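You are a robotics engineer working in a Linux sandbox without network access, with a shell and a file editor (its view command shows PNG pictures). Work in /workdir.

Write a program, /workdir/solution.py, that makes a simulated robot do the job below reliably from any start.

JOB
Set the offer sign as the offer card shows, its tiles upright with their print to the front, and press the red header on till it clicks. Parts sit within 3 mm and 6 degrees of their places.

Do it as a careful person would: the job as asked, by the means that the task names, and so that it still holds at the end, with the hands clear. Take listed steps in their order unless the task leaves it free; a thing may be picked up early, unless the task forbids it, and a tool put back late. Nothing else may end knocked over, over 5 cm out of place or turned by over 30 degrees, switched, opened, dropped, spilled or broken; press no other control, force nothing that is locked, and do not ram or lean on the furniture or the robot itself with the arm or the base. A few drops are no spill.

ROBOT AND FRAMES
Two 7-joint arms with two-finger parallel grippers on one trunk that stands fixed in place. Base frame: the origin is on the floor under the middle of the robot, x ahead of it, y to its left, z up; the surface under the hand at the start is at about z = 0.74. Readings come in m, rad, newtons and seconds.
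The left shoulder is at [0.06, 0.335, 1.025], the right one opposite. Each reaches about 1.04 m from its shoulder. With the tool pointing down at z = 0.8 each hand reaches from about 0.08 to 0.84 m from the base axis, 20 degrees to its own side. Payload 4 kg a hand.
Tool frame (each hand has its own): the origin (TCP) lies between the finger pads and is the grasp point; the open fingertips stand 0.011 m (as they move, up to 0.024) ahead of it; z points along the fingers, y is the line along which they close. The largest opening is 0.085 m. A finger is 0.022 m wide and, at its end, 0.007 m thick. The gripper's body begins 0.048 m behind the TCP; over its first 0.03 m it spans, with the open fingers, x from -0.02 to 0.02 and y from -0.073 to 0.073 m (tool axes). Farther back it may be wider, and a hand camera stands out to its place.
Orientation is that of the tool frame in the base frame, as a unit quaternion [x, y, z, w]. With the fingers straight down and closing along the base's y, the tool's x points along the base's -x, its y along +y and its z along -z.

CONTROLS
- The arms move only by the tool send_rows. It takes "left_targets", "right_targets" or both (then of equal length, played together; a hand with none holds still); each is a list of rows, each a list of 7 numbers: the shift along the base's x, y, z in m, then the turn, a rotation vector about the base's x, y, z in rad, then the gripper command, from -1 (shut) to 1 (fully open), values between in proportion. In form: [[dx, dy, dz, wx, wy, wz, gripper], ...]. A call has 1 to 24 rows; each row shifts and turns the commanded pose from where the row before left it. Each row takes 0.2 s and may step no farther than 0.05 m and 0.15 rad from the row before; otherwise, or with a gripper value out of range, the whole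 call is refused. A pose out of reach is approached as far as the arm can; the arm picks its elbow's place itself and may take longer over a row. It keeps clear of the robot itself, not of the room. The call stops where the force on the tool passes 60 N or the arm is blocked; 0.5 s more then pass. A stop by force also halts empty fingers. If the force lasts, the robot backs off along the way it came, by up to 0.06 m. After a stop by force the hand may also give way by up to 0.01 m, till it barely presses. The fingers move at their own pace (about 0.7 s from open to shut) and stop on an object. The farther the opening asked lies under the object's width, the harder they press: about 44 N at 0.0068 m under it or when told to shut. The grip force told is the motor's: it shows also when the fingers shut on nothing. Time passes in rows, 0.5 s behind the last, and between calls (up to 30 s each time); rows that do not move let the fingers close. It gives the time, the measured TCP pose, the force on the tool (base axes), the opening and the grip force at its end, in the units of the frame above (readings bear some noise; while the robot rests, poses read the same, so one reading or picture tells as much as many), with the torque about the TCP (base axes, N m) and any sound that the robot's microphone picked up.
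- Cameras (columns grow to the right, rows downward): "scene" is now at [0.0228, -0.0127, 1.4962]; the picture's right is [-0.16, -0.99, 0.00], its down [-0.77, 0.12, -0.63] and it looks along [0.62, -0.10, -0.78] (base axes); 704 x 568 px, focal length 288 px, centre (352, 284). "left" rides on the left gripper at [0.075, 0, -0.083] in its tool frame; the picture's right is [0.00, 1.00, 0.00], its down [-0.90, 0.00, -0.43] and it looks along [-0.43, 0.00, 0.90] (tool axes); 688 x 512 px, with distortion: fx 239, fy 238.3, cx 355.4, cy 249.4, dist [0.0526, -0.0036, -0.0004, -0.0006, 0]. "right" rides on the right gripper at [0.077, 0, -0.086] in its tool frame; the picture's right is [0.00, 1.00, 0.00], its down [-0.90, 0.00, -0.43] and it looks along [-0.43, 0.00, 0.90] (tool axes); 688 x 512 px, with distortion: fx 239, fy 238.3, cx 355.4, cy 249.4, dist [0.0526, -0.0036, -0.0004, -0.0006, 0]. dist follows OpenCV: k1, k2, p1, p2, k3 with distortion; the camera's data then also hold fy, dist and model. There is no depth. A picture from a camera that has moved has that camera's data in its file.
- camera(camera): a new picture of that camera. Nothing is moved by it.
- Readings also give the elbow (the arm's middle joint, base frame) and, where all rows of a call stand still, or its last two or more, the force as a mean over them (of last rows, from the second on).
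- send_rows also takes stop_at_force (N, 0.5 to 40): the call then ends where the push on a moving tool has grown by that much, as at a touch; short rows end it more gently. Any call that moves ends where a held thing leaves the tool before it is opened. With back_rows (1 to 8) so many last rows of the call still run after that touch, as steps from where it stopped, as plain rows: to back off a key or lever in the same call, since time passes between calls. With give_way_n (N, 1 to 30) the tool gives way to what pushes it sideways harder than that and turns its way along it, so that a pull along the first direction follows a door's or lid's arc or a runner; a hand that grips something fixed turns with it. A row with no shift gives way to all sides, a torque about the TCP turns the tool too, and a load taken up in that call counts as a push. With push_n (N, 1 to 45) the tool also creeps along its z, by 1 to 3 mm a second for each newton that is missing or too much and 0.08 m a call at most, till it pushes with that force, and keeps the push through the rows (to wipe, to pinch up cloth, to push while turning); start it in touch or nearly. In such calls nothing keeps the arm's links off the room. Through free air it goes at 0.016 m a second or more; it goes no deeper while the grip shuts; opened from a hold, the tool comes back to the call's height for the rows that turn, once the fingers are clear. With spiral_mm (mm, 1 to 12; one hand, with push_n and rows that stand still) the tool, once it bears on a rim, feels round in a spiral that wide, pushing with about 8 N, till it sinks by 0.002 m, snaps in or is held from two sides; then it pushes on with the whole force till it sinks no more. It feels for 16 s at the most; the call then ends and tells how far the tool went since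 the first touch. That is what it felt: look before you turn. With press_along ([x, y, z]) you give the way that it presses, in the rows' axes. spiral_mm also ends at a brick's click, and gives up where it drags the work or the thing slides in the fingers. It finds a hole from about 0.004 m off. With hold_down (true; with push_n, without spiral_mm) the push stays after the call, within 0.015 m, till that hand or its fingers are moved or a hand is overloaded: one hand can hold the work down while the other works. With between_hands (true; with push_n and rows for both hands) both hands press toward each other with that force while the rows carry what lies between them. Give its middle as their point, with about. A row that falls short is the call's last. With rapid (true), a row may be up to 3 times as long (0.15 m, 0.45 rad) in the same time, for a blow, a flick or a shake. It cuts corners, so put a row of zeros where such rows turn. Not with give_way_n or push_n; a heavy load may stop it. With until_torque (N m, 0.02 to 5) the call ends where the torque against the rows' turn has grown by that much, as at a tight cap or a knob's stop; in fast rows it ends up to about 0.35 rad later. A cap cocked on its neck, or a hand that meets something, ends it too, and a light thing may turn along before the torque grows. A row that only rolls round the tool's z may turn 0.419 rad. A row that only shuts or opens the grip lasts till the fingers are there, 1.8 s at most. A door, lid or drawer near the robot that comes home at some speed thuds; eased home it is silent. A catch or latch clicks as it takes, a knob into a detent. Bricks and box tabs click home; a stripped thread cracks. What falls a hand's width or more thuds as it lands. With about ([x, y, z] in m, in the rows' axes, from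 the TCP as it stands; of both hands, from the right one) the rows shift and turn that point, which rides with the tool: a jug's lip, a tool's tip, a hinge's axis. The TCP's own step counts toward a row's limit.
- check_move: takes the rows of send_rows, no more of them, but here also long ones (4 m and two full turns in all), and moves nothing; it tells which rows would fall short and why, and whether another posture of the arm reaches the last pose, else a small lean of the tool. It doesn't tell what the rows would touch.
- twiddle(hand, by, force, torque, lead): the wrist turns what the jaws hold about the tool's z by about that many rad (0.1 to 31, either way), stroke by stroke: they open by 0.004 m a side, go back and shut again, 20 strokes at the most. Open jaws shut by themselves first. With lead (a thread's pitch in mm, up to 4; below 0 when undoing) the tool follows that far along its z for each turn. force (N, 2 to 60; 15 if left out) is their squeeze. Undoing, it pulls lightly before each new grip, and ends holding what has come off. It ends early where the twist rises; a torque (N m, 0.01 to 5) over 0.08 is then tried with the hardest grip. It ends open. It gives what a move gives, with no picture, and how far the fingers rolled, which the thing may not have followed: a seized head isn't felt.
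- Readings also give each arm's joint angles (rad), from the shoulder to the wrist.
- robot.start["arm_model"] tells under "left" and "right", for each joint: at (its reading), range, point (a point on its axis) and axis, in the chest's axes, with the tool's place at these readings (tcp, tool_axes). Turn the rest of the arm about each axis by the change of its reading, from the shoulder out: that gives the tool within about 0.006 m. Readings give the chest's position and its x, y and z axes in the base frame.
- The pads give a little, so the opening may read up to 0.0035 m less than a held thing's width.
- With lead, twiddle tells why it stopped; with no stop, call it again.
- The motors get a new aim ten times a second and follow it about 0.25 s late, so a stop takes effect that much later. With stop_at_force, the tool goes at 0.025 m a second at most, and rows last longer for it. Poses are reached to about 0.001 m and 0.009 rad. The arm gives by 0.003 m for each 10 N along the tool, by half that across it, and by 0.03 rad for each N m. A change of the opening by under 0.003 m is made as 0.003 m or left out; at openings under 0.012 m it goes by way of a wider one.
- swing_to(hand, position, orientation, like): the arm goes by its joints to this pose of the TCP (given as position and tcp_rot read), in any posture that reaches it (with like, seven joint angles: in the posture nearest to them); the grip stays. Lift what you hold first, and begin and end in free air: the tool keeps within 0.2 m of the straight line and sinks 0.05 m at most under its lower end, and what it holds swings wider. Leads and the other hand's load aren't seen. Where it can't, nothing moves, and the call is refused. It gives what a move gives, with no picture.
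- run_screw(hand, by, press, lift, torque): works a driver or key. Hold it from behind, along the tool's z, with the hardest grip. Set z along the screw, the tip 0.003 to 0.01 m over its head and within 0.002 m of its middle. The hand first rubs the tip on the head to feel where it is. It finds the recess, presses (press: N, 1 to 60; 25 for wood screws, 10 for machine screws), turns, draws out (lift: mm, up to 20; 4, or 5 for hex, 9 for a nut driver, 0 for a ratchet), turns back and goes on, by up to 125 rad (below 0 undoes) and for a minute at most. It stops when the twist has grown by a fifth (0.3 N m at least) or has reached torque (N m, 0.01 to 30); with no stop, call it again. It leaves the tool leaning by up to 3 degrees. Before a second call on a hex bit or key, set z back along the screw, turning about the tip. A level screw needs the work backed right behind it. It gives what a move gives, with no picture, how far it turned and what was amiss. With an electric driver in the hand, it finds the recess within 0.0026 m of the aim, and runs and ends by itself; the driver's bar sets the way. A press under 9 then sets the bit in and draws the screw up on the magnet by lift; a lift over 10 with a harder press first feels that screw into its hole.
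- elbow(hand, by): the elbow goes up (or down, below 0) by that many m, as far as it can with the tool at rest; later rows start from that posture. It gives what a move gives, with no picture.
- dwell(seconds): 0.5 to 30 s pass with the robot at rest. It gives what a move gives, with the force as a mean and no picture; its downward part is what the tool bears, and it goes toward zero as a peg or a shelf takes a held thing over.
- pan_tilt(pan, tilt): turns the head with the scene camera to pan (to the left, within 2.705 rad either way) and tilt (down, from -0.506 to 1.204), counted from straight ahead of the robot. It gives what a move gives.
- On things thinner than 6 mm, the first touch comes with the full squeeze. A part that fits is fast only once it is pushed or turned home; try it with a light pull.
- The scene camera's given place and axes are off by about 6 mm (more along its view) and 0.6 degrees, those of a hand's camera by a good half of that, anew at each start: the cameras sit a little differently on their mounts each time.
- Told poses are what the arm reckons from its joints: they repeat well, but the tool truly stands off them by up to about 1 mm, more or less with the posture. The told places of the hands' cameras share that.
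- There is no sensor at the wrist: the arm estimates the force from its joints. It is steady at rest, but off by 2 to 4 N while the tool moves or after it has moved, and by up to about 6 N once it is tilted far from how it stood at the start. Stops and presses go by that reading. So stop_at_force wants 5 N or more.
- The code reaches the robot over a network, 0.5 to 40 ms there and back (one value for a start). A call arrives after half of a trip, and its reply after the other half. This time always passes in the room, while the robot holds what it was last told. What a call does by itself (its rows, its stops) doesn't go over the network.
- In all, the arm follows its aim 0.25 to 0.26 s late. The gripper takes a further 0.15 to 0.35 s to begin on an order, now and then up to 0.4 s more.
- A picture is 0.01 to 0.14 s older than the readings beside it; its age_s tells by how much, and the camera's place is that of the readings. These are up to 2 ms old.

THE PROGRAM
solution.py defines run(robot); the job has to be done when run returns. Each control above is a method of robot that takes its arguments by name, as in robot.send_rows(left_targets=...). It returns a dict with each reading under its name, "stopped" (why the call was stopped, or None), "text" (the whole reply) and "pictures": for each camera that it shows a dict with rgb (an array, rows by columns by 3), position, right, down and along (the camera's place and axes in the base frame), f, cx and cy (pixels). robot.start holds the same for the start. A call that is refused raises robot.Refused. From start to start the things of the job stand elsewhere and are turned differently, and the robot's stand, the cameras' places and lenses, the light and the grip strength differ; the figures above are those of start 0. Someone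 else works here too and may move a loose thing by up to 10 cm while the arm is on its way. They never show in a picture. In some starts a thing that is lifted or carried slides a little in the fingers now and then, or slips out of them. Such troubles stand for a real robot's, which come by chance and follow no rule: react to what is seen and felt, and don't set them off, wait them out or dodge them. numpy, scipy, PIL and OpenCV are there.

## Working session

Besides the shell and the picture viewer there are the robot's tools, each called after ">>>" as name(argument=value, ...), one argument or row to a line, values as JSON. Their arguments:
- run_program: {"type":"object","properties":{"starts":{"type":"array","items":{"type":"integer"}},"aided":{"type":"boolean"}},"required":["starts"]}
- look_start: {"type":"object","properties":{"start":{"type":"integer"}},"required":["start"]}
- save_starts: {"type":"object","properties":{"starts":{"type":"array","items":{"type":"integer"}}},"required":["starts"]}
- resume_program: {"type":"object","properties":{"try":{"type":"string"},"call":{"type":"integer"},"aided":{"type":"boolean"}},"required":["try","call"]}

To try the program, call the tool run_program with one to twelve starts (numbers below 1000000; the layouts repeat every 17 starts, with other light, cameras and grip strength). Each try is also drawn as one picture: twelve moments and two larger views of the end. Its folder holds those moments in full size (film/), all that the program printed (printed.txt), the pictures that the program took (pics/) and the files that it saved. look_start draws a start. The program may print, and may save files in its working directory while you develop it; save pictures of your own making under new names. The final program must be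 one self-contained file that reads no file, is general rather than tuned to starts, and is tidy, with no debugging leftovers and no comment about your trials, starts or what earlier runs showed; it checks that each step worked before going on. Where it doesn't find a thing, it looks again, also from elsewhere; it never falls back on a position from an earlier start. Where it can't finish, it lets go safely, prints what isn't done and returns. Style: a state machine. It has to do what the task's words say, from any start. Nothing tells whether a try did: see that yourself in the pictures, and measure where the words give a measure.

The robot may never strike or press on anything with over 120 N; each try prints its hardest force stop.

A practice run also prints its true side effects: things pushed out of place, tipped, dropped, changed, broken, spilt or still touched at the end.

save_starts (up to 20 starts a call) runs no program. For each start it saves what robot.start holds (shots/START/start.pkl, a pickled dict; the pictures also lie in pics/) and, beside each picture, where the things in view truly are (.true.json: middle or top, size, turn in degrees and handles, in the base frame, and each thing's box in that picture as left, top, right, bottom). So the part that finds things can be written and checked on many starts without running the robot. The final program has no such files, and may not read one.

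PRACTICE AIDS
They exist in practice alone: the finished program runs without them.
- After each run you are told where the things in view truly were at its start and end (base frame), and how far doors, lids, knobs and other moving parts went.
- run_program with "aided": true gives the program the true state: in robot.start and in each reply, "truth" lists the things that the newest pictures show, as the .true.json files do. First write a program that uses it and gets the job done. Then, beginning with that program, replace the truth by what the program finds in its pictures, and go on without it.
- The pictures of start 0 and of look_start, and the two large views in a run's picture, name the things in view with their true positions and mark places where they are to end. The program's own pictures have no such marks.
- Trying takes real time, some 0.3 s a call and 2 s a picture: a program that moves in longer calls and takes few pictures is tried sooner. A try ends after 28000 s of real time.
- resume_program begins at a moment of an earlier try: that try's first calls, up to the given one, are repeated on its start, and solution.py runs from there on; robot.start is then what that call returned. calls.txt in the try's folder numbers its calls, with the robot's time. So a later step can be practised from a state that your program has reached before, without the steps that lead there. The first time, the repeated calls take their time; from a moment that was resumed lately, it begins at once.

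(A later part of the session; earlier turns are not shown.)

```bash
cd /workdir && cat src/p2.py
```

```text
# ---------------------------------------------------------------- the things of the job

TILE_SIZE = np.array([0.008, 0.044, 0.046])
HEADER_SIZE = np.array([0.026, 0.220, 0.038])
HEADER_SKIRT = 0.008
FRAME_TOP, FRAME_SILL, FRAME_PITCH, PLATE = 0.1745, 0.022, 0.0511, 0.0063
ROWS, COLUMNS = 3, 4

TILE = Solid([(-0.004, 0.004), (-0.0216, 0.0216), (-0.023, 0.023)])
PLAIN_TILE = Block(*TILE.boxes)
MARKED_TILE = Block(*TILE.boxes, [(-0.004, -0.0216, -0.019), (-0.004, 0.0216, -0.019)])
TILE_FACE = Solid([(-0.004, -0.0035), (-0.0215, 0.0215), (-0.0215, 0.0215)])
STANDING_TILE = Solid([(-0.004, 0.004), (-0.0216, 0.0216), (-0.0135, 0.023)])
HEADER = Solid(np.outer(HEADER_SIZE, (-0.5, 0.5)))
STAND = Solid([(-0.0995, 0.0995), (-0.0995, 0.0995), (0, 0.016)])
CARD = Solid([(-0.07, 0.15), (-0.25, 0.25), (-0.13, 0.15)])
STAND_SLOTS = [shift(x, y, 0.029) for x in (-0.085, 0, 0.085) for y in (0.07, 0, -0.07)]
FRAME = Solid(
    [(-0.0503, 0.0503), (-0.1198, 0.1198), (0, PLATE)],
    [(0.0047, 0.0089), (-0.1056, 0.1056), (0, FRAME_TOP)],
    *([(-0.0083, 0.0089), (side * 0.1012, side * 0.1056), (0, FRAME_TOP)] for side in (-1, 1)),
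    *([(-0.0083, -0.0054), (side * 0.0955, side * 0.1056), (0, FRAME_TOP)] for side in (-1, 1)),
    *([(-0.0083, 0.0089), (y - 0.0018, y + 0.0018), (0, FRAME_TOP)] for y in (-FRAME_PITCH, 0, FRAME_PITCH)),
    *([(-0.0083, -0.0054), (y - 0.0072, y + 0.0072), (0, FRAME_TOP)] for y in (-FRAME_PITCH, 0, FRAME_PITCH)))


def on_table(x, y, angle=0.0):
    return shift(x, y, TABLE) @ turn("z", angle)


def righted(pose):
    """A pose turned about its y by so many quarters that its z points up."""
    return max((pose @ turn("y", angle) for angle in QUARTERS), key=lambda turned: turned[2, 2])


def levelled(pose):
    """The nearest pose that rests squarely on a level surface."""
    return shift(*pose[:3, 3]) @ turn("z", heading(pose)) @ inv(righted(pose)) @ pose


def half_height(pose, shape):
    return np.abs(levelled(pose)[2, :3]) @ shape.size / 2


def in_own_axes(pose, spread):
    """A spread along and about two level axes and the upright one, in the axes of a thing that may lie on its side."""
    return (np.reshape(spread, (2, 3)) @ np.abs(inv(righted(pose)) @ pose)[:3, :3]).ravel()


def place_in_frame(row, column):
    """The middle of a tile in the frame's axes; row 0 is the bottom one, column 0 the left one."""
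    return shift(-0.0007, ((COLUMNS - 1) / 2 - column) * FRAME_PITCH, FRAME_SILL + (row + 0.5) * TILE_SIZE[2])


def sweep(view, shape, material, middle, spread, count=1):
    """The places on the table, within a spread (x, y, turn) of a middle, where a shape stands out best."""
    spans = [np.arange(-reach, reach + step / 2, step) for reach, step in zip(spread, (0.015, 0.015, 0.13))]
    poses = stepped(grid(spans[0] + middle[0, 3], spans[1] + middle[1, 3], [TABLE], [0], [0], spans[2] + heading(middle)))
    margin = 0.013 * view.picture["f"] / np.linalg.norm(view.pose[:3, 3] - middle[:3, 3])
    scores = contrast(view, material, probes(view, shape, middle, margin), poses)
    found = []
    while len(found) < count and scores.max() > 0.3:
        best = poses[scores.argmax()]
        found.append(hunt([view], shape, material, best, (0.02, 0.02, 0, 0, 0, 0.13), (margin, margin / 2, 1.5)))
        scores[np.linalg.norm(poses[:, :2, 3] - best[:2, 3], axis=1) < 0.19] = 0
    return found


def measure(view, shape, material, guess):
    """The exact pose of a thing that rests close to a guess, or None if the picture doesn't show it there."""
    pose, share = fit([view], shape, material, guess, in_own_axes(guess, (0.005, 0.005, 0.0015, 0.005, 0.005, 0.03)))
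    return pose if share > 0.45 else None


def find_standing_tile(view, expected):
    """The exact pose of a tile that stands, perhaps crookedly, about where expected, or None; and how well it shows."""
    pose, share = fit([view], STANDING_TILE, "any", expected, (0.002, 0.002, 0.0005, 0.003, 0.003, 0.01), reaches=(5, 3, 2, 1.5))
    if share > 0.4:
        return pose, share
    start = hunt([view], STANDING_TILE, "any", raised(expected, 0.003), (0.002, 0.01, 0.004, 0.3, 0.1, 0.05), (4, 3, 2, 1.5))
    pose, share = fit([view], STANDING_TILE, "any", start, (0.001, 0.001, 0.001, 0.03, 0.02, 0.01), reaches=(2.5, 1.5))
    return levelled(pose) if share > 0.6 else None, 0.0


def find_held_tile(view, expected, doubted):
    """The exact pose of a tile that the viewing hand holds by its side edges and that may have slid, or None."""
    view, slack = view.whole(), (0.0015, 0.0003, 0.001, 0.004, 0.02, 0.004)
    share = fit([view], MARKED_TILE, "any", expected, slack, reaches=(3, 2, 1.5))[1]
    if doubted or share < 0.7:
        start = hunt([view], MARKED_TILE, "any", expected, (0.01, 0.001, 0.008, 0, 0.3, 0), (2, 1.5, 1.5, 1), 7000)
        pose, better = fit([view], MARKED_TILE, "any", expected, (0.005, 0.0003, 0.002, 0.004, 0.1, 0.004), start, (2, 1.5))
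        if better > max(0.7, share + (0.05 if doubted else 0.18)):
            return pose
    pose, share = fit([view], TILE, "any", expected, slack, reaches=(3, 2, 1.5))
    return pose if share > 0.5 else None


def find_held(view, shape, material, tool, held):
    """The exact pose of a thing that a tool holds about as known, though it may have slid and turned; or None."""
    across = np.abs(held[1, :3])
    slack, spread = np.r_[0.005 - 0.0035 * across, 0.01 + 0.07 * across], np.r_[0.015 - 0.014 * across, 0.4 * across]
    pose, share = fit([view], shape, material, tool @ held, slack, reaches=(8, 4, 2.5, 1.5))
    if share < 0.7:
        fits = (pose, share), fit([view], shape, material, hunt([view], shape, material, tool @ held, spread), slack)
        pose, share = max(fits, key=lambda found: found[1])
    return pose if share > 0.45 else None


def tile_guesses(views, spots, settle):
    """Rough poses, flat and leaning, of a tile that pictures show at spots; its faces and edges aren't told apart."""
    for view, spot in zip(views[:2], spots):
        face = hunt([view], TILE_FACE, "tile", spot, (0, 0.012, 0.012, 0.8, 0, 0), (4, 3, 2, 2))
        yield hunt(views, TILE, "tile", settle(TILE, face), (0, 0.006, 0.006, 0.1, 0, 0), (2, 2, 1.5), 700)
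    middle = crossing(np.array([view.pose[:3, 3] for view in views]), np.array(spots)[:, :3, 3])
    angles = np.radians(grid(range(0, 360, 15), range(0, 91, 10), range(-45, 45, 15)))
    poses = np.array([placed(middle, axes) for axes in Rotation.from_euler("ZYX", angles).as_matrix()])
    rim = np.array([(0, y, z) for y, z in grid(range(-2, 3), range(-2, 3)) / 2 if max(abs(y), abs(z)) == 1])
    scores = sum(contrast(view, "tile", np.array([0.016 * rim, 0.03 * rim]), poses) for view in views)
    for pose in poses[np.argsort(-scores)[:40:10]]:
        yield hunt(views, TILE, "tile", pose, (0.01, 0.01, 0.01, 0.4, 0.4, 0.4), (4, 3, 2, 2), 1500)


def orient_tile(views, pose):
    """Tells a tile's front and bottom by the print and the red line; gives the shape to look for, and its pose.

    Where no red line is seen, the face that shows best is taken for the back unless it has a print."""
    zs, lines = np.arange(-0.032, -0.0095, 0.001), [(0.12, None)]
    band = upright_sheet(-TILE_SIZE[0] / 2, np.linspace(-0.015, 0.015, 11), zs)
    for view in views:
        face = pose if facing(view, pose) > 0 else pose @ turn("z", math.pi)
        if facing(view, face) > 0.3 and read_tile(view, face).inked:
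            for turned in (face @ turn("x", angle) for angle in QUARTERS):
                colours = view.read(view.image, view.project(apply(turned, band))) + 8
                red = np.median(np.log(colours[..., 0] / colours[..., 1]), 1)
                ridge = red[4:-4] - np.maximum(red[:-8], red[8:])
                lines.append((ridge.max(), turned @ shift(z=(zs[4 + ridge.argmax()] + 0.021) / 2)))
    marked = max(lines, key=lambda line: line[0])[1]
    if marked is not None:
        return MARKED_TILE, marked
    view = max(views, key=lambda view: abs(facing(view, pose)))
    face = pose if facing(view, pose) > 0 else pose @ turn("z", math.pi)
    return PLAIN_TILE, face if read_tile(view, face).inked else face @ turn("z", math.pi)


def measure_loose_tile(views, spots, settle):
    """The shape and the exact pose of a tile that rests in any way where pictures show it, and how well it shows."""
    found = []
    for guess in tile_guesses(views, spots, settle):
        shape, guess = orient_tile(views, guess)
        guess = hunt(views, shape, "any", guess, (0.004, 0.004, 0.004, 0.15, 0.15, 0.15), (2, 1.5, 1), 1500)
        pose, share = fit(views, shape, "any", guess, (0.003, 0.002, 0.002, 0.1, 0.1, 0.1), reaches=(2.5, 1.5))
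        if apart(pose, settle(TILE, pose))[1] < 0.35:
            flat, good = fit(views, shape, "any", settle(TILE, pose), (0.001, 0.002, 0.002, 0.04, 0.005, 0.005), reaches=(3, 2, 1.5))
            if good > share - 0.2:
                pose, share = settle(TILE, flat), max(good, share)
        found.append((shape, pose, share))
    return max(found, key=lambda seen: seen[2])


def colour_share(view, pose, colour):
    """How much of a tile at a pose has a colour, as far as a picture shows it."""
    pixels = view.project(apply(pose, grid((-0.002, 0.002), np.linspace(-0.018, 0.018, 9), np.linspace(-0.018, 0.018, 9))))
    seen = view.sees(pixels)
    return view.read(view.like[colour], pixels) @ seen / max(1, seen.sum())


def shows_tile(view, pose, colour):
    """Whether the face of a tile of a colour is to be seen at a pose."""
    face = grid([-TILE_SIZE[0] / 2], np.linspace(-0.013, 0.013, 9), np.linspace(-0.016, 0.016, 9))
    return view.read(view.like[colour], view.project(apply(pose, face))).mean() > 0.3


def measure_header(view, bar, settle):
    """The exact pose of the header, standing or lying, where a red bar is seen; or None."""
    fits = []
    for roll in QUARTERS[:2]:
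        guess = bar @ turn("y", roll)
        for reach in (0.015, 0.008):
            guess = hunt([view], HEADER, "red", settle(HEADER, guess), in_own_axes(guess, (reach, reach, 0, 0, 0, 4 * reach)))
        fits.append(fit([view], HEADER, "red", guess, in_own_axes(guess, (0.005, 0.005, 0.0015, 0.02, 0.02, 0.03))))
    pose, share = max(fits, key=lambda found: found[1])
    return pose if share > 0.45 else None


def orient_header(view, pose):
    """Tells the header's top from its open side by the lettering, which sits nearer the top; None if that isn't seen."""
    side = -facing(view, pose)
    ys, zs = np.arange(-0.08, 0.081, 0.002), np.arange(-0.016, 0.0161, 0.001)
    pixels = view.project(apply(pose, upright_sheet(np.sign(side) * HEADER_SIZE[0] / 2, ys, zs)))
    colours = view.read(view.image, pixels) + 8
    pale = colours[..., 1] / colours[..., 0]
    ink = np.maximum(0, pale[:, np.abs(ys) < 0.022].mean(1) - pale[:, np.abs(ys) > 0.04].mean(1) - 0.05)
    offset = ink @ zs / (ink.sum() + 1e-6)
    if abs(side) < 0.35 or ink.max() < 0.08 or abs(offset) < 0.0015 or not view.sees(pixels).all():
        return None
    return pose if offset > 0 else pose @ turn("y", math.pi)


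def patches(view, material, height, middle, reach):
    """The patches of a material as seen from above, were they at that height: (pose, length, width) of each."""
    step = 0.002
    xs, ys = (middle[axis, 3] + np.arange(-reach[axis], reach[axis], step) for axis in (0, 1))
    pixels = view.project(grid(xs, ys, [height]).reshape(len(xs), len(ys), 3))
    mask = (view.read(view.like[material], pixels) > 0.5) & view.sees(pixels)
    labels, count = ndimage.label(ndimage.binary_opening(ndimage.binary_closing(mask, iterations=2), iterations=2))
    found = []
    for label in range(1, count + 1):
        cells = np.argwhere(labels == label)
        if len(cells) > 60:
            centre, sides, angle = cv2.minAreaRect((cells * step + (xs[0], ys[0])).astype(np.float32))
            across = math.radians(angle + 90 * (sides[0] > sides[1]))
            across = (across + math.pi / 2) % math.pi - math.pi / 2
            found.append((shift(*centre, height) @ turn("z", across), max(sides), min(sides)))
    return found


def find_bars(view, middle, reach):
    """Where red bars of the header's size lie, the nearest to the middle first."""
    bars = [pose for pose, length, width in patches(view, "red", TABLE + 0.02, middle, reach)
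            if 0.19 < length < 0.28 and 0.02 < width < 0.075]
    return sorted(bars, key=lambda pose: apart(pose, middle)[0])


# ---------------------------------------------------------------- reading prints

class Print:
    """The colour of a tile's face and the ink on it, at about a pixel to the millimetre."""

    def __init__(self, pixels, colour, inside=True):
        green = pixels[..., 1] + 1
        ink = inside * (1 - green / ndimage.grey_closing(green, 13))
        self.colour, self.inked = colour, ink.max() > 0.25
        self.ink = ramp(ink, 0.2 * ink.max(), 0.85 * ink.max() + 1e-6).astype(np.float32)

    def likeness(self, other):
        """From 0 to 1: how well the two prints cover each other at the best size and shift."""
        if not (self.inked and other.inked) or self.colour != other.colour:
            return 0.0
        field, best = unit(np.pad(other.ink, 18).ravel()).reshape(np.add(other.ink.shape, 36)), 0.0
        for size, stretch in itertools.product(np.arange(0.8, 1.21, 0.05), (0.8, 0.87, 0.94, 1.0, 1.08)):
            ink = cv2.resize(self.ink, None, fx=size * stretch, fy=size)
            best = max(best, cv2.matchTemplate(field, ink, cv2.TM_CCORR).max() / np.linalg.norm(ink))
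        return float(best)


def upright_sheet(x, ys, zs):
    """Points of an upright plane, laid out as the rows and columns of a picture."""
    return grid([x], ys, zs).reshape(len(ys), len(zs), 3).transpose(1, 0, 2)


def read_tile(view, pose):
    face = upright_sheet(-TILE_SIZE[0] / 2, np.arange(0.018, -0.0181, -0.001), np.arange(0.02, -0.0141, -0.001))
    pixels = view.project(apply(pose, face))
    colours = view.read(view.image, pixels)
    colours /= np.percentile(colours, 85, axis=1, keepdims=True) / 200 + 1e-3
    return Print(colours, "yellow" if view.read(view.like["yellow"], pixels).mean() > 0.3 else "white")


def read_stand(view, stand):
    """What each slot of a stand shows, and which slots are filled. The clearest tiles tell where all are in this picture."""
    slots, offsets = [stand @ slot for slot in STAND_SLOTS], []
    for slot, colour in itertools.product(slots, ("white", "yellow")):
        start = hunt([view], STANDING_TILE, colour, slot, (0.01, 0.01, 0, 0, 0, 0.02), (3, 2, 1.5), 500)
        pose, share = fit([view], STANDING_TILE, colour, slot, (0.01, 0.01, 0.0005, 0.005, 0.005, 0.02), start, (2.5, 1.5))
        if share > 0.4:
            offsets.append(pose[:3, 3] - slot[:3, 3])
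    slots = (shift(*np.median(offsets, 0)) if offsets else shift()) @ np.array(slots)
    shares = [fit([view], STANDING_TILE, "any", slot, (0.001, 0.001, 0.0005, 0.003, 0.003, 0.01), reaches=(2, 1.5))[1]
              for slot in slots]
    return [read_tile(view, slot) for slot in slots], np.flatnonzero(np.array(shares) > 0.51)


def read_card(view, middle):
    """The prints of the sign drawn on a card that stands near a point, by (row, column), or None."""
    x, y, z = middle - view.pose[:3, 3]
    sheet = shift(*middle) @ turn("z", math.atan2(y, x)) @ turn("y", math.atan2(-z, math.hypot(x, y)))
    pixels = view.project(apply(sheet, upright_sheet(0, np.arange(0.4, -0.4, -0.001), np.arange(0.3, -0.3, -0.001))))
    colours, yellow = view.read(view.image, pixels), view.read(view.like["yellow"], pixels)
    green = colours[..., 1] * view.sees(pixels)
    for level in (0.7, 0.8, 0.6):
        labels, _ = ndimage.label(ndimage.binary_opening(green > level * ndimage.maximum_filter(green, 21), iterations=1))
        cells = []
        for label, box in enumerate(ndimage.find_objects(labels), 1):
            mask = labels[box] == label
            if 22 < min(mask.shape) and max(mask.shape) < 100:
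                hull = cv2.convexHull(np.argwhere(mask)[:, ::-1].astype(np.int32))
                inside = cv2.fillConvexPoly(np.zeros(mask.shape, np.uint8), hull, 1) > 0
                if inside.mean() > 0.55 and mask.sum() < 0.97 * inside.sum():
                    cells.append((np.argwhere(inside).mean(0)[::-1] + (box[1].start, box[0].start), box, inside))
        usual = np.median([inside.sum() for _, _, inside in cells] or [0])
        cells = [cell for cell in cells if cell[2].sum() > 0.4 * usual]
        for seed in cells if len(cells) >= ROWS * COLUMNS else ():
            near = sorted(cells, key=lambda cell: np.linalg.norm(cell[0] - seed[0]))[:ROWS * COLUMNS]
            prints = read_cells(near, colours, yellow)
            if prints:
                return prints
    return None


def read_cells(cells, colours, yellow):
    """The prints of bright cells by (row, column), or None unless they stand in the sign's rows and columns."""
    cells = sorted(cells, key=lambda cell: -cell[0][1])
    cells = [cell for row in range(ROWS)
             for cell in sorted(cells[row * COLUMNS:(row + 1) * COLUMNS], key=lambda cell: cell[0][0])]
    places = list(itertools.product(range(ROWS), range(COLUMNS)))
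    lattice, centres = np.array(places, float)[:, ::-1] * (1, -1), np.array([cell[0] for cell in cells])
    warp = cv2.findHomography(lattice, centres)[0]
    if warp is None or np.abs(cv2.perspectiveTransform(lattice[None], warp)[0] - centres).max() > 5:
        return None
    prints = {}
    for place, spot, (_, box, inside) in zip(places, lattice, cells):
        square = grid(np.linspace(-0.5, 0.5, 48), np.linspace(-0.5, 0.5, 48))[:, ::-1] + spot
        pixels = cv2.perspectiveTransform(square[None], warp).reshape(48, 48, 2)
        core = np.zeros(yellow.shape, np.float32)
        core[box] = ndimage.binary_erosion(inside, iterations=3)
        colour = "yellow" if yellow[box][inside].mean() > 0.3 else "white"
        prints[place] = Print(View.read(colours, pixels), colour, View.read(core, pixels) > 0.5)
    return prints
```

```bash
cd /workdir && cat dev/build.py dev/x4.py dev/x2.py dev/st.sh dev/lg.sh; ls dev; ls runs | tail -20
```

```text
import sys,glob,pickle,base64,zlib,os
# usage: build.py final | dev [extra.py] [resume=runs/X/sNNN_state.pkl[:state]]
s=''.join(open(f).read() for f in sorted(glob.glob('/workdir/src/p*.py')))
if sys.argv[1]!='final':
    s+=open('/workdir/dev/hook.py').read()
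    for a in sys.argv[2:]:
        if a.startswith('resume='):
            f,_,st=a[7:].partition(':'); name,d=pickle.load(open(f,'rb')); n=int(os.path.basename(f)[1:].split('_')[0])
            s+='\nRESUME=%r\n'%base64.b64encode(zlib.compress(pickle.dumps((n,st or name,d)))).decode(); print('resume at call',n,st or name)
        else: s+='\n'+open(a).read()
compile(s,'solution.py','exec'); open('/workdir/solution.py','w').write(s); print(len(s.split('\n')),'lines')
import random
_carry=Job.carry_tile
def carry_tile(self):
    n=12-len(self.open_places); seed=int(self.frame[0,3]*1e7)
    if self.attempt(self.carry_tile)>0 or n not in random.Random(seed).sample(range(12),4) or not self.arm.holds(): return _carry(self)
    arm=self.arm; rng=random.Random(seed+n)
    above=raised(self.mouth(self.frame,self.open_places[0][1]),TILE_SIZE[2]/2+0.016)@inv(self.held); before=shift(-0.1)@above
    goals=[lifted(arm.aim)]+[shift(before[0,3]-arm.aim[0,3])@lifted(arm.aim)]*int(arm.aim[0,3]>before[0,3])+[lifted(before),before,shift(-0.02)@above]
    rows=[]
    for goal in goals:
        way=np.r_[goal[:3,3]-arm.aim[:3,3],Rotation.from_matrix(goal[:3,:3]@arm.aim[:3,:3].T).as_rotvec()]
        c=max(1,math.ceil(np.linalg.norm(way[:3])/(.025 if goal is goals[-1] else .04)),math.ceil(np.linalg.norm(way[3:])/.11)); rows+=[(way/c).tolist()+[-1]  for _ in range(c)]; arm.aim=goal
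    k=rng.randrange(1,len(rows))
    for r in rows[k:]: r[6]=0.6
    rows=rows[:k+4]+[[0]*6+[0.6]]*2
    for i in range(0,len(rows),24): arm.note(self.robot.send_rows(**{arm.hand+'_targets':rows[i:i+24]}))
    arm.aim=arm.tool; arm.opening=0; arm.grip(0)
    self.robot.notes.append(f'DROP{n}')
    return self.recover
carry_tile.__name__='carry_tile'; Job.carry_tile=carry_tile
def skip(job,nxt):
    if nxt.__name__=='read_offer':
        for h in HANDS: job.locate_stand(h)
        job.standing={(h,k) for h in HANDS for k in range(9)}; job.open_places=[]; job.sources={1:1}
        return job.find_header
    return nxt
DIVERT=skip
#!/bin/bash
# st.sh run from to : states and dropped poses
awk -v a=$2 -v b=$3 '/^STATE/{n=$5} n>=a&&n<=b' /workdir/runs/$1/log.txt | grep -E "^STATE|dropped \[|REFUSED" | sed -E 's/STATE ([a-z_]+) after call ([0-9]+).*/\1@\2/; s/_dropped_tile/_dr/; s/_tile//; s/ +/ /g; s/ dropped/\n  dropped/; s/REFUSED.*/REF/; s/swing_to//' | tr '\n' ' ' | sed 's/  dropped/\n/g'; echo
#!/bin/bash
# lg.sh run from-pattern nlines
sed -n "/$2/,\$p" /workdir/runs/$1/log.txt | sed -E -e "s/_targets//; s/send_rows //; s/; the commanded.*//; s/'elb', \[[^]]*\], //; s/[{}'(),]//g; s/  +/ /g; s/stopped in row//; s/changed by.*//; s/stop_at_force/saf/; s/(left|right) hand://" | cut -c1-150 | head -${3:-30}
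ba.npy
ba.py
base.py
build.py
col.py
d1.py
d10.py
d11.py
d12.py
d13.py
d14.py
d15.py
d16.py
d17.py
d18.py
d19.py
d2.py
d20.py
d21.py
d22.py
d23.py
d24.py
d25.py
d26.py
d27.py
d28.py
d29.py
d3.py
d30.pkl
d30.py
d31.py
d32.npy
d32.py
d33.py
d34.py
d35.py
d36.py
d37.pkl
d37.py
d38.py
d39.py
d4.py
d5.py
d6.py
d7.py
d8.py
d9.py
e1.py
e10.py
e11.py
e12.py
e13.py
e14.py
e15.py
e16.py
e17.py
e2.py
e3.py
e9.py
fr_all.py
geo.py
grip.py
gripE.npy
groups.pkl
hook.py
kin.py
ld.py
lg.sh
lib.py
sheet.py
src_011
src_017
src_022
src_031
st.sh
sub.py
t1.py
tri.py
x1.py
x2.py
x3.py
x4.py
x5.py
x6.py
022_start39
022_start40
022_start41
022_start42
022_start44
023_start42
024_start38
025_start38
026_start40
027_start42
028_start40
029_start40
030_start40
031_start34
031_start35
031_start38
031_start39
031_start42
031_start44
tmp
```

```bash
cd /workdir && cat dev/hook.py && python3 dev/build.py dev dev/x4.py
```

```text
# ======== DEV HOOK
import pickle, sys, os, time, traceback, base64, zlib
np.set_printoptions(precision=4,suppress=True,linewidth=200)
LOG=open('log.txt','w')
def log(*a):
    print(*a,file=LOG); LOG.flush()
def vec(T): return np.r_[T[:3,3],Rotation.from_matrix(T[:3,:3]).as_rotvec()]
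class Spy:
    def __init__(s,robot): s._r=robot; s.n=0; s.start=robot.start; s.Refused=robot.Refused; s.t=0; s.notes=[]; s.state=''; s.truth=None; s.elb=0
    def __getattr__(s,name):
        f=getattr(s._r,name)
        def call(**kw):
            s.n+=1
            try: r=f(**kw)
            except s.Refused as e:
                log(f'  #{s.n}',name,'REFUSED',str(e)[:50],np.round(kw.get('like',[]),1),np.round(kw.get('position',[]),2)); s.notes.append(f'#{s.n} refused'); s.n-=1; raise
            s.t=r.get('time',s.t)
            hs=[h for h in HANDS if h+'_targets' in kw or kw.get('hand')==h]
            if name!='camera':
                log(f'  #{s.n}',name,{k:(len(v) if 'targets' in k else v) for k,v in kw.items() if k not in('position','orientation','like','hand')},'t',s.t,*[(h[0],r[h+'_position'],'F',r[h+'_force'],'gap',r[h+'_finger_gap'],'elb',np.round(r[h+'_elbow'],2).tolist(),np.round(r[h+'_joint angles'][4:],1).tolist()) for h in hs if h+'_position' in r],r.get('stopped') or '',r.get('heard') or '')
                if r.get('stopped') and s.state not in('press_header','drag_tile','drag_header','shift_tile'): s.notes.append(f"#{s.n} {s.state}: {r['stopped'].split(': ')[-1][:12]}")
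            if r.get('heard') and s.state!='insert_tile': s.notes.append(f"#{s.n} {s.state}: {str(r['heard'])[:30]}") if 'check' not in s.state else 0
            if 'left_elbow' in r: s.elb=max(s.elb,r['left_elbow'][1])
            if 'truth' in r: s.truth=r['truth']
            return r
        return call
_look=Arm.look
def look(self):
    v=_look(self); r=self.robot
    d={'pic':{k:x for k,x in v.picture.items() if k!='rgb'},'pose':v.pose,'hand':self.hand,'gap':float(self['finger_gap']),'tool':self.tool,'mount':self.mount,'truth':getattr(r,'truth',None),'job':snapshot(JOB)}
    name=f'v{r.n:03d}_{r.state}_{self.hand[0]}'
    pickle.dump(d,open(name+'.pkl','wb')); cv2.imwrite(name+'.png',v.picture['rgb'][:,:,::-1]); log(f'  #{r.n} look',name)
    return v
Arm.look=look
_fit=fit
def fit(views,shape,material,pose,slack,start=None,reaches=(4,2.5,1.5)):
    p,q=_fit(views,shape,material,pose,slack,start,reaches)
    if JOB.robot.state not in('read_tiles','find_dropped_tile') or shape is STAND: log('    fit',next((k for k,v in globals().items() if v is shape),'?'),material,round(q,2),(vec(inv(pose)@p)*1000).round(1),'at',p[:3,3])
    return p,q
SH=('PLAIN_TILE','MARKED_TILE','HEADER')
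def snapshot(job):
    d={k:v for k,v in job.__dict__.items() if k not in('robot','arms','arm','card','calibrate')}
    d['card']=job.card and {k:v.__dict__ for k,v in job.card.items()}
    d['shape']=next((k for k in SH if globals()[k] is job.shape),None); d['dropped_shape']=next((k for k in SH if globals()[k] is job.dropped_shape),None)
    d['arm']=job.arm and job.arm.hand
    d['arms']={h:{k:v for k,v in a.__dict__.items() if k not in('robot','reply')} for h,a in job.arms.items()}
    return d
_step=Job.step
def step(self,state):
    r=self.robot; r.state=state.__name__
    log('STATE',r.state,'after call',r.n,'t',r.t,'open',len(self.open_places))
    pickle.dump((r.state,snapshot(self)),open(f's{r.n:03d}_{r.state}.pkl','wb'))
    nxt=_step(self,state)
    if nxt==self.recover: r.notes.append(f'#{r.n} REC')
    if r.state=='find_dropped_tile' and self.dropped is not None: log('    dropped',self.dropped[:3,3],-self.dropped[:3,0].round(2),self.dropped_shape is MARKED_TILE,self.dropped_read)
    if r.state in('pick_dropped_tile','drag_tile','turn_tile','shift_tile','drag_header','find_stand','examine_tile'): r.notes.append(r.state[:-5].replace('_dropped',''))
    elif self.visits[state.__name__,len(self.open_places)]>1 and r.state not in('pick_tile','check_tile','carry_tile','find_dropped_tile','check_header'): r.notes.append(f'again {state.__name__}/{len(self.open_places)}')
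    return DIVERT(self,nxt) if nxt else None
Job.step=step
DIVERT=lambda job,nxt:nxt
RESUME=None
def run(robot):
    global JOB
    spy=Spy(robot); state=None
    if RESUME:
        spy.n,name,d=pickle.loads(zlib.decompress(base64.b64decode(RESUME)))
        JOB=job=Job.__new__(Job); job.__dict__.update(d); job.robot=spy; job.arms={}
        reply=robot.send_rows(**{h+'_targets':[[0]*6+[2*d['arms'][h]['opening']/FULL_GAP-1]] for h in HANDS}); spy.n+=1
        for h in HANDS:
            a=Arm.__new__(Arm); a.__dict__.update(d['arms'][h]); a.robot=spy; a.reply=reply; job.arms[h]=a
        job.arm=job.arms.get(d['arm']); job.shape=globals().get({'TILE':'MARKED_TILE'}.get(d.get('shape'),d.get('shape'))); job.dropped_shape=globals().get(d.get('dropped_shape'))
        for k,v in (d['card'] or {}).items():
            p=Print.__new__(Print); p.__dict__.update(v); job.card[k]=p
        state=getattr(job,name); job.visits.clear(); job.__dict__.setdefault('card_place',shift(job.frame[0,3]+.22,job.frame[1,3]+.3,TABLE+.13))
    else: JOB=job=Job(spy)
    if state:
        first=[state]; job.calibrate=state
    try: job.run()
    except SystemExit: pass
    except Exception: traceback.print_exc(file=sys.stdout,limit=-3)
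    print('t',spy.t,'calls',spy.n,'elb',spy.elb,'cpu',round(time.process_time()),'; '.join(spy.notes)[:700])
1778 lines
```

>>> run_program(
  starts=[34,38,39,44],
)

```text
start 34: the program ran to its end; ended at 1806 s after 1144 calls; force stops 0; side effects: none; picture: runs/032_start34/film.png
truly, at the start (base frame, m): letter n tile middle [0.535, 0.218, 0.769], turned -65.0 degrees; figure seven tile middle [0.565, 0.155, 0.769], turned -65.0 degrees; letter s tile middle [0.595, 0.092, 0.769], turned -65.0 degrees; stroke tile middle [0.612, 0.255, 0.769], turned -65.0 degrees; letter d tile middle [0.672, 0.129, 0.769], turned -65.0 degrees; letter l tile middle [0.688, 0.292, 0.769], turned -65.0 degrees; letter p tile middle [0.557, -0.287, 0.769], turned -114.0 degrees; letter y tile middle [0.528, -0.35, 0.769], turned -114.0 degrees; rupee tile middle [0.499, -0.414, 0.769], turned -114.0 degrees; letter i tile middle [0.634, -0.322, 0.769], turned -114.0 degrees; figure nine tile middle [0.605, -0.386, 0.769], turned -114.0 degrees; letter o tile middle [0.576, -0.449, 0.769], turned -114.0 degrees; red sign header middle [0.505, -0.072, 0.759], turned -63.0 degrees
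truly, at the end (base frame, m): letter n tile middle [0.67, -0.085, 0.831], turned -89.0 degrees; figure seven tile middle [0.67, -0.084, 0.785], turned -90.0 degrees; letter s tile middle [0.595, 0.092, 0.769], turned -65.0 degrees; stroke tile middle [0.67, -0.187, 0.785], turned -90.0 degrees; letter d tile middle [0.475, 0.25, 0.763], turned 105.0 degrees; letter l tile middle [0.67, -0.135, 0.831], turned -90.0 degrees; letter p tile middle [0.554, -0.286, 0.769], turned -114.0 degrees; letter y tile middle [0.671, -0.186, 0.831], turned -90.0 degrees; rupee tile middle [0.671, -0.033, 0.785], turned -90.0 degrees; letter i tile middle [0.634, -0.322, 0.769], turned -114.0 degrees; figure nine tile middle [0.67, -0.135, 0.785], turned -90.0 degrees; letter o tile middle [0.67, -0.033, 0.831], turned -90.0 degrees; red sign header middle [0.518, -0.065, 0.759], turned -64.0 degrees; figure six tile middle [0.642, 0.192, 0.769], turned -65.0 degrees; tile stand middle [0.606, -0.386, 0.748], turned -114.0 degrees; tile stand middle [0.642, 0.192, 0.748], turned -65.0 degrees
Not done: 4 of the tiles and the header couldn't be set (the step 'pick_tile' keeps failing).
t 1806.4 calls 1143 elb 0.349 cpu 73 #99 carry_tile: thud; DROP3; #100 REC; pick; shift; pick; turn; shift; pick; pick; #267 refused; #369 carry_tile: thud; DROP8; #370 REC; find_; find_; find_; find_; find_; find_; find_

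start 38: the program ran to its end; ended at 1071 s after 580 calls; force stops 0; side effects: none; picture: runs/032_start38/film.png
truly, at the start (base frame, m): letter n tile middle [0.581, 0.329, 0.769], turned -98.0 degrees; figure seven tile middle [0.571, 0.26, 0.769], turned -98.0 degrees; letter s tile middle [0.562, 0.19, 0.769], turned -98.0 degrees; stroke tile middle [0.665, 0.317, 0.769], turned -98.0 degrees; letter d tile middle [0.646, 0.179, 0.769], turned -98.0 degrees; letter l tile middle [0.749, 0.306, 0.769], turned -98.0 degrees; letter p tile middle [0.593, -0.231, 0.769], turned -81.0 degrees; letter y tile middle [0.604, -0.3, 0.769], turned -81.0 degrees; rupee tile middle [0.614, -0.37, 0.769], turned -81.0 degrees; letter i tile middle [0.677, -0.218, 0.769], turned -81.0 degrees; figure nine tile middle [0.688, -0.287, 0.769], turned -81.0 degrees; letter o tile middle [0.698, -0.357, 0.769], turned -81.0 degrees; red sign header middle [0.493, -0.023, 0.759], turned -125.0 degrees; figure six tile middle [0.656, 0.248, 0.769], turned -98.0 degrees
truly, at the end (base frame, m): letter n tile middle [0.67, 0.016, 0.831], turned -90.0 degrees; figure seven tile middle [0.67, 0.016, 0.785], turned -90.0 degrees; letter s tile middle [0.67, -0.087, 0.877], turned -90.0 degrees; stroke tile middle [0.67, -0.086, 0.785], turned -90.0 degrees; letter d tile middle [0.67, 0.067, 0.877], turned -91.0 degrees; letter l tile middle [0.67, -0.036, 0.831], turned -90.0 degrees; letter p tile middle [0.67, -0.036, 0.877], turned -90.0 degrees; letter y tile middle [0.67, -0.087, 0.831], turned -89.0 degrees; rupee tile middle [0.67, 0.068, 0.785], turned -90.0 degrees; letter i tile middle [0.67, 0.016, 0.877], turned -90.0 degrees; figure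 nine tile middle [0.67, -0.035, 0.785], turned -90.0 degrees; letter o tile middle [0.67, 0.067, 0.831], turned -90.0 degrees; red sign header middle [0.67, -0.01, 0.925], turned -90.0 degrees; figure six tile middle [0.656, 0.248, 0.769], turned -98.0 degrees; red bumper middle [0.57, -0.54, 0.751], turned -90.0 degrees; tile stand middle [0.656, 0.248, 0.748], turned -98.0 degrees
The sign is set and the header is on.
t 1071.3 calls 578 elb 0.3601 cpu 42 #38 pick_tile: the held thi; #211 carry_tile: thud; DROP8; #212 REC; pick; turn; shift; pick; #296 refused; #320 carry_tile: the held thi; #320 REC; pick; DROP10; #381 REC; pick; #440 carry_tile: thud; DROP11; #441 REC; pick; shift; pick; #517 refused; #571 press_header: snap

start 39: the program ran to its end; ended at 1445 s after 790 calls; force stops 0; side effects: none; picture: runs/032_start39/film.png
truly, at the start (base frame, m): letter n tile middle [0.535, 0.272, 0.769], turned -97.0 degrees; figure seven tile middle [0.526, 0.203, 0.769], turned -97.0 degrees; letter s tile middle [0.518, 0.133, 0.769], turned -97.0 degrees; stroke tile middle [0.619, 0.262, 0.769], turned -97.0 degrees; letter d tile middle [0.602, 0.123, 0.769], turned -97.0 degrees; letter l tile middle [0.704, 0.251, 0.769], turned -97.0 degrees; letter p tile middle [0.678, -0.287, 0.769], turned -90.0 degrees; letter y tile middle [0.678, -0.357, 0.769], turned -90.0 degrees; rupee tile middle [0.678, -0.427, 0.769], turned -90.0 degrees; letter i tile middle [0.763, -0.288, 0.769], turned -90.0 degrees; figure nine tile middle [0.763, -0.358, 0.769], turned -90.0 degrees; letter o tile middle [0.763, -0.428, 0.769], turned -90.0 degrees; red sign header middle [0.606, -0.108, 0.753], turned -134.0 degrees
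truly, at the end (base frame, m): letter n tile middle [0.77, -0.035, 0.831], turned -90.0 degrees; figure seven tile middle [0.77, -0.034, 0.785], turned -90.0 degrees; letter s tile middle [0.77, -0.136, 0.877], turned -90.0 degrees; stroke tile middle [0.77, -0.136, 0.785], turned -90.0 degrees; letter d tile middle [0.771, 0.017, 0.877], turned -90.0 degrees; letter l tile middle [0.77, -0.086, 0.831], turned -89.0 degrees; letter p tile middle [0.77, -0.086, 0.877], turned -90.0 degrees; letter y tile middle [0.77, -0.137, 0.831], turned -90.0 degrees; rupee tile middle [0.77, 0.017, 0.785], turned -90.0 degrees; letter i tile middle [0.77, -0.035, 0.877], turned -90.0 degrees; figure nine tile middle [0.77, -0.086, 0.785], turned -90.0 degrees; letter o tile middle [0.77, 0.017, 0.831], turned -90.0 degrees; red sign header middle [0.77, -0.06, 0.925], turned 90.0 degrees; figure six tile middle [0.608, 0.197, 0.769], turned -99.0 degrees; tile stand middle [0.608, 0.197, 0.748], turned -99.0 degrees; red bumper middle [0.67, -0.59, 0.751], turned -90.0 degrees
The sign is set and the header is on.
t 1444.9 calls 786 elb 0.3601 cpu 64 #79 carry_tile: thud; DROP2; #80 REC; pick; shift; pick; #143 refused; #167 carry_tile: the held thi; #167 carry_tile: thud; DROP3; #168 REC; pick; turn; shift; pick; #249 refused; #257 insert_tile: the force on; #263 insert_tile: the force on; #267 insert_tile: the force on; DROP5; #308 REC; pick; pick; #398 insert_tile: the force on; #402 insert_tile: the force on; #406 insert_tile: the force on; #412 insert_tile: the force on; shift; pick; #452 insert_tile: the force on; again insert_tile/7; #481 insert_tile: the force on; #539 carry_tile: thud; DROP9; #540 REC; pick; shift; pick; #637 refused; #645 insert_tile: the force on; #649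 insert_tile: the force on; #653 insert_tile: the force on;

start 44: the program ran to its end; ended at 1269 s after 670 calls; force stops 0; side effects: none; picture: runs/032_start44/film.png
truly, at the start (base frame, m): letter n tile middle [0.45, 0.223, 0.769], turned -59.0 degrees; figure seven tile middle [0.486, 0.163, 0.769], turned -59.0 degrees; letter s tile middle [0.523, 0.103, 0.769], turned -59.0 degrees; stroke tile middle [0.522, 0.267, 0.769], turned -59.0 degrees; letter d tile middle [0.595, 0.148, 0.769], turned -59.0 degrees; letter l tile middle [0.595, 0.312, 0.769], turned -59.0 degrees; letter p tile middle [0.499, -0.22, 0.769], turned -108.0 degrees; letter y tile middle [0.477, -0.286, 0.769], turned -108.0 degrees; rupee tile middle [0.454, -0.352, 0.769], turned -108.0 degrees; letter i tile middle [0.579, -0.247, 0.769], turned -108.0 degrees; figure nine tile middle [0.557, -0.313, 0.769], turned -108.0 degrees; letter o tile middle [0.535, -0.379, 0.769], turned -108.0 degrees; red sign header middle [0.496, -0.066, 0.753], turned -51.0 degrees
truly, at the end (base frame, m): letter n tile middle [0.67, -0.034, 0.831], turned -90.0 degrees; figure seven tile middle [0.67, -0.034, 0.785], turned -90.0 degrees; letter s tile middle [0.67, -0.137, 0.877], turned -90.0 degrees; stroke tile middle [0.67, -0.136, 0.785], turned -90.0 degrees; letter d tile middle [0.67, 0.017, 0.877], turned -90.0 degrees; letter l tile middle [0.67, -0.085, 0.831], turned -90.0 degrees; letter p tile middle [0.67, -0.085, 0.877], turned -90.0 degrees; letter y tile middle [0.67, -0.137, 0.831], turned -90.0 degrees; rupee tile middle [0.67, 0.018, 0.785], turned -90.0 degrees; letter i tile middle [0.67, -0.034, 0.877], turned -90.0 degrees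; figure nine tile middle [0.67, -0.085, 0.785], turned -90.0 degrees; letter o tile middle [0.67, 0.017, 0.831], turned -90.0 degrees; red sign header middle [0.67, -0.06, 0.925], turned -90.0 degrees; figure six tile middle [0.559, 0.208, 0.769], turned -59.0 degrees; tile stand middle [0.559, 0.208, 0.748], turned -59.0 degrees; tile stand middle [0.558, -0.313, 0.748], turned -108.0 degrees
The sign is set and the header is on.
t 1269.3 calls 669 elb 0.3548 cpu 55 #78 carry_tile: thud; DROP2; #79 REC; pick; shift; pick; #146 refused; #207 carry_tile: thud; DROP5; #208 REC; pick; shift; pick; #281 insert_tile: the force on; #285 insert_tile: the force on; #289 insert_tile: the force on; #330 carry_tile: thud; DROP7; #331 REC; pick; #374 insert_tile: the force on; #378 insert_tile: the force on; #382 insert_tile: the force on; DROP11; #462 REC; pick; turn; shift; pick; drag; pick; #633 set_header: the force on; #637 set_header: the force on; #641 set_header: the force on; #662 press_header: snap
```

```bash
cd /workdir && cp -r src dev/src_032 && dev/st.sh 032_start34 360 1200 | cut -c1-400 | head -40
```

```text
carry@368 recover@370 check@373 pick@375 find_dr@378 find_stand@512 pick@518 find_dr@521 find_stand@622 pick@628 find_dr@631 find_stand@735 pick@739 find_dr@742 find_stand@832 pick@838 find_dr@841 find_stand@931 pick@937 find_dr@940 find_stand@1040 pick@1046 find_dr@1049 find_stand@1135 pick@1141 
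```

View /workdir/runs/032_start34/film.png

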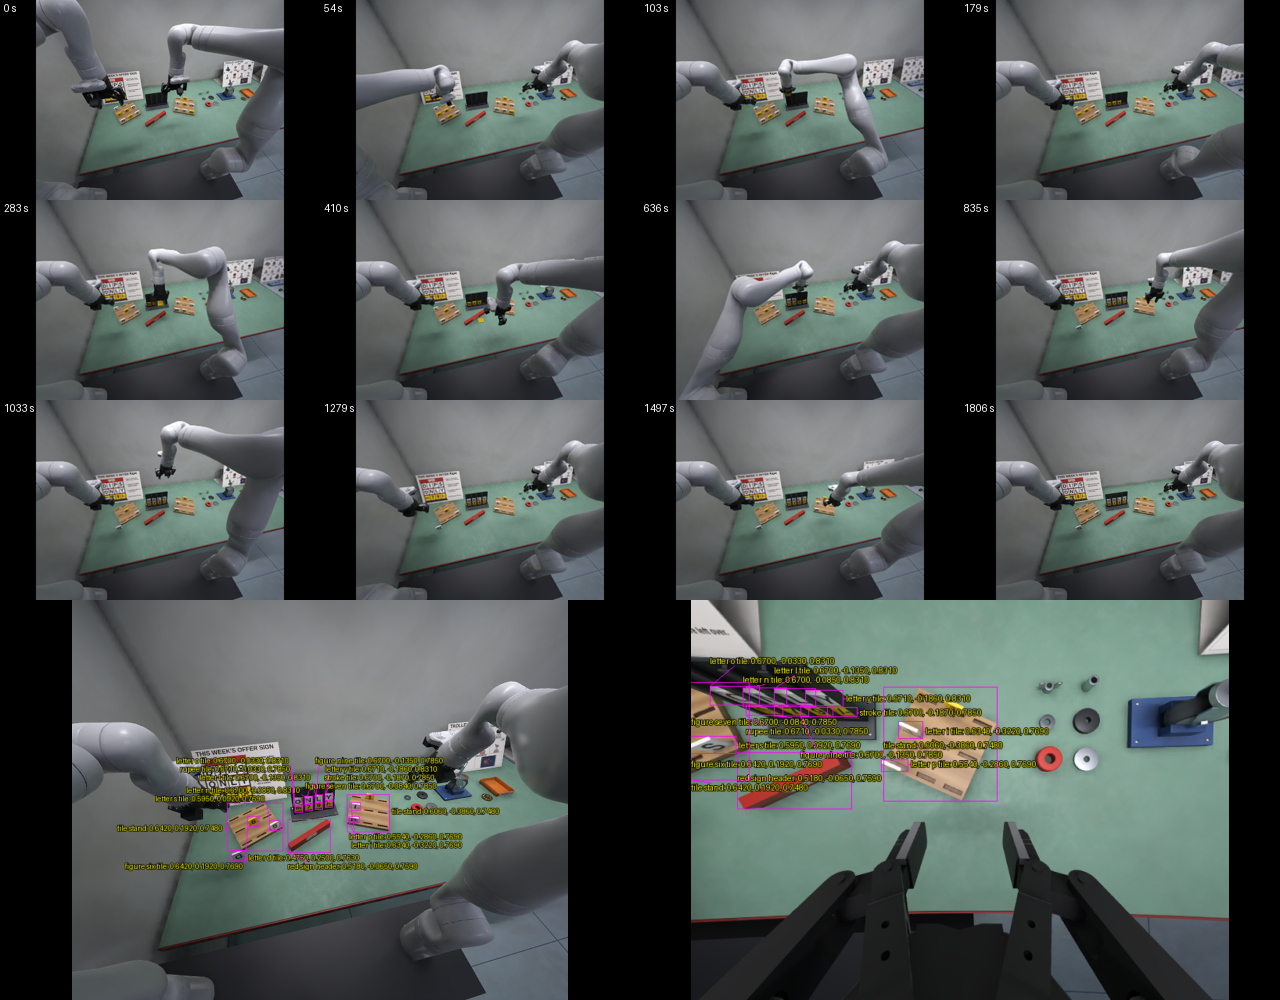

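```bash
cd /workdir && cat dev/ld.py dev/d15.py dev/d34.py | head -80; ls runs/032_start34 | grep -E "^v(3[7-9]|4[0-9]|5[01])[0-9]_.*png" | tr '\n' ' '
```

```text
import sys; sys.path.insert(0,'/workdir/dev')
from lib import *
import collections
def loadv(f):
    d=pickle.load(open(f,'rb')); pic=dict(d['pic']); pic['rgb']=cv2.imread(f[:-4]+'.png')[:,:,::-1].copy()
    return View(pic,d['tool']@d['mount']).without([apply(d['tool'],p) for p in gripper_bulk(d['gap'])]),d
import sys; sys.path.insert(0,'/workdir/dev')
from ld import *
def job_of(d):
    J=Job.__new__(Job); J.__dict__.update(d['job'])
    J.card={}
    for k,v in (d['job']['card'] or {}).items():
        p=Print.__new__(Print); p.__dict__.update(v); J.card[k]=p
    J.__dict__.setdefault('card_place',shift(J.frame[0,3]+.22,J.frame[1,3]+.3,TABLE+.13))
    return J
if __name__=='__main__':
  ims=[]
  for f in sys.argv[1:]:
    v,d=loadv(f); J=job_of(d); s=f.split('/')[1][4:]+' '+f.split('/')[2][:4]+':'
    for sp in J.stray_tiles(v):
        t=measure_flat_tile(v,sp,J.settled); s+=f' {sp[:3,3].round(3)}'
        if t is not None:
            p=read_tile(v,t); s+=f' -> {t[:3,3].round(3)} yaw {math.degrees(heading(t)):.0f} n{-t[2,0]:.3f} {p.colour[0]} ink {int(p.inked)} {p.likeness(J.card[J.open_places[0]]):.2f};'
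    print(s)
import sys; sys.path.insert(0,'/workdir/dev')
from d15 import *
def last_views(run,n,k=4):
    fs=[f for f in sorted(glob.glob(f'runs/{run}/v*find_dropped*.pkl'),key=lambda f:int(os.path.basename(f)[1:].split('_')[0])) if int(os.path.basename(f)[1:].split('_')[0])<=n]
    return fs[-k:]
if __name__=='__main__':
  ims=[]
  for a in sys.argv[1:]:
    run,ns=a.split(':')
    for n in ns.split(','):
        T=pickle.load(open(glob.glob(f'runs/{run}/s{int(n):03d}_pick_dropped*')[0],'rb'))[1]['dropped']
        for f in last_views(run,int(n)):
            v,d=loadv(f); im=draw(v,[(TILE,T)],2,.8); x,y=np.clip((v.project(T[None,:3,3])[0]*2).astype(int),62,[1376-62,1024-62]); im=im[y-62:y+62,x-62:x+62].copy()
            cv2.putText(im,run[-2:]+':'+n,(1,10),0,.35,(0,255,255)); ims.append(im)
  sheet(ims,8)
v375_check_tile_l.png v378_pick_tile_l.png v382_find_dropped_tile_l.png v385_find_dropped_tile_l.png v388_find_dropped_tile_l.png v392_find_dropped_tile_l.png v396_find_dropped_tile_l.png v399_find_dropped_tile_l.png v402_find_dropped_tile_l.png v405_find_dropped_tile_l.png v408_find_dropped_tile_l.png v411_find_dropped_tile_l.png v414_find_dropped_tile_l.png v420_find_dropped_tile_r.png v423_find_dropped_tile_r.png v427_find_dropped_tile_r.png v430_find_dropped_tile_r.png v434_find_dropped_tile_r.png v438_find_dropped_tile_r.png v442_find_dropped_tile_r.png v445_find_dropped_tile_r.png v448_find_dropped_tile_r.png v452_find_dropped_tile_r.png v455_find_dropped_tile_r.png v459_find_dropped_tile_r.png v463_find_dropped_tile_r.png v466_find_dropped_tile_r.png v470_find_dropped_tile_r.png v474_find_dropped_tile_r.png v480_find_dropped_tile_l.png v484_find_dropped_tile_l.png v487_find_dropped_tile_l.png v490_find_dropped_tile_l.png v494_find_dropped_tile_l.png v500_find_dropped_tile_r.png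 v504_find_dropped_tile_r.png v508_find_dropped_tile_r.png v512_find_dropped_tile_r.png v518_find_stand_l.png 
```

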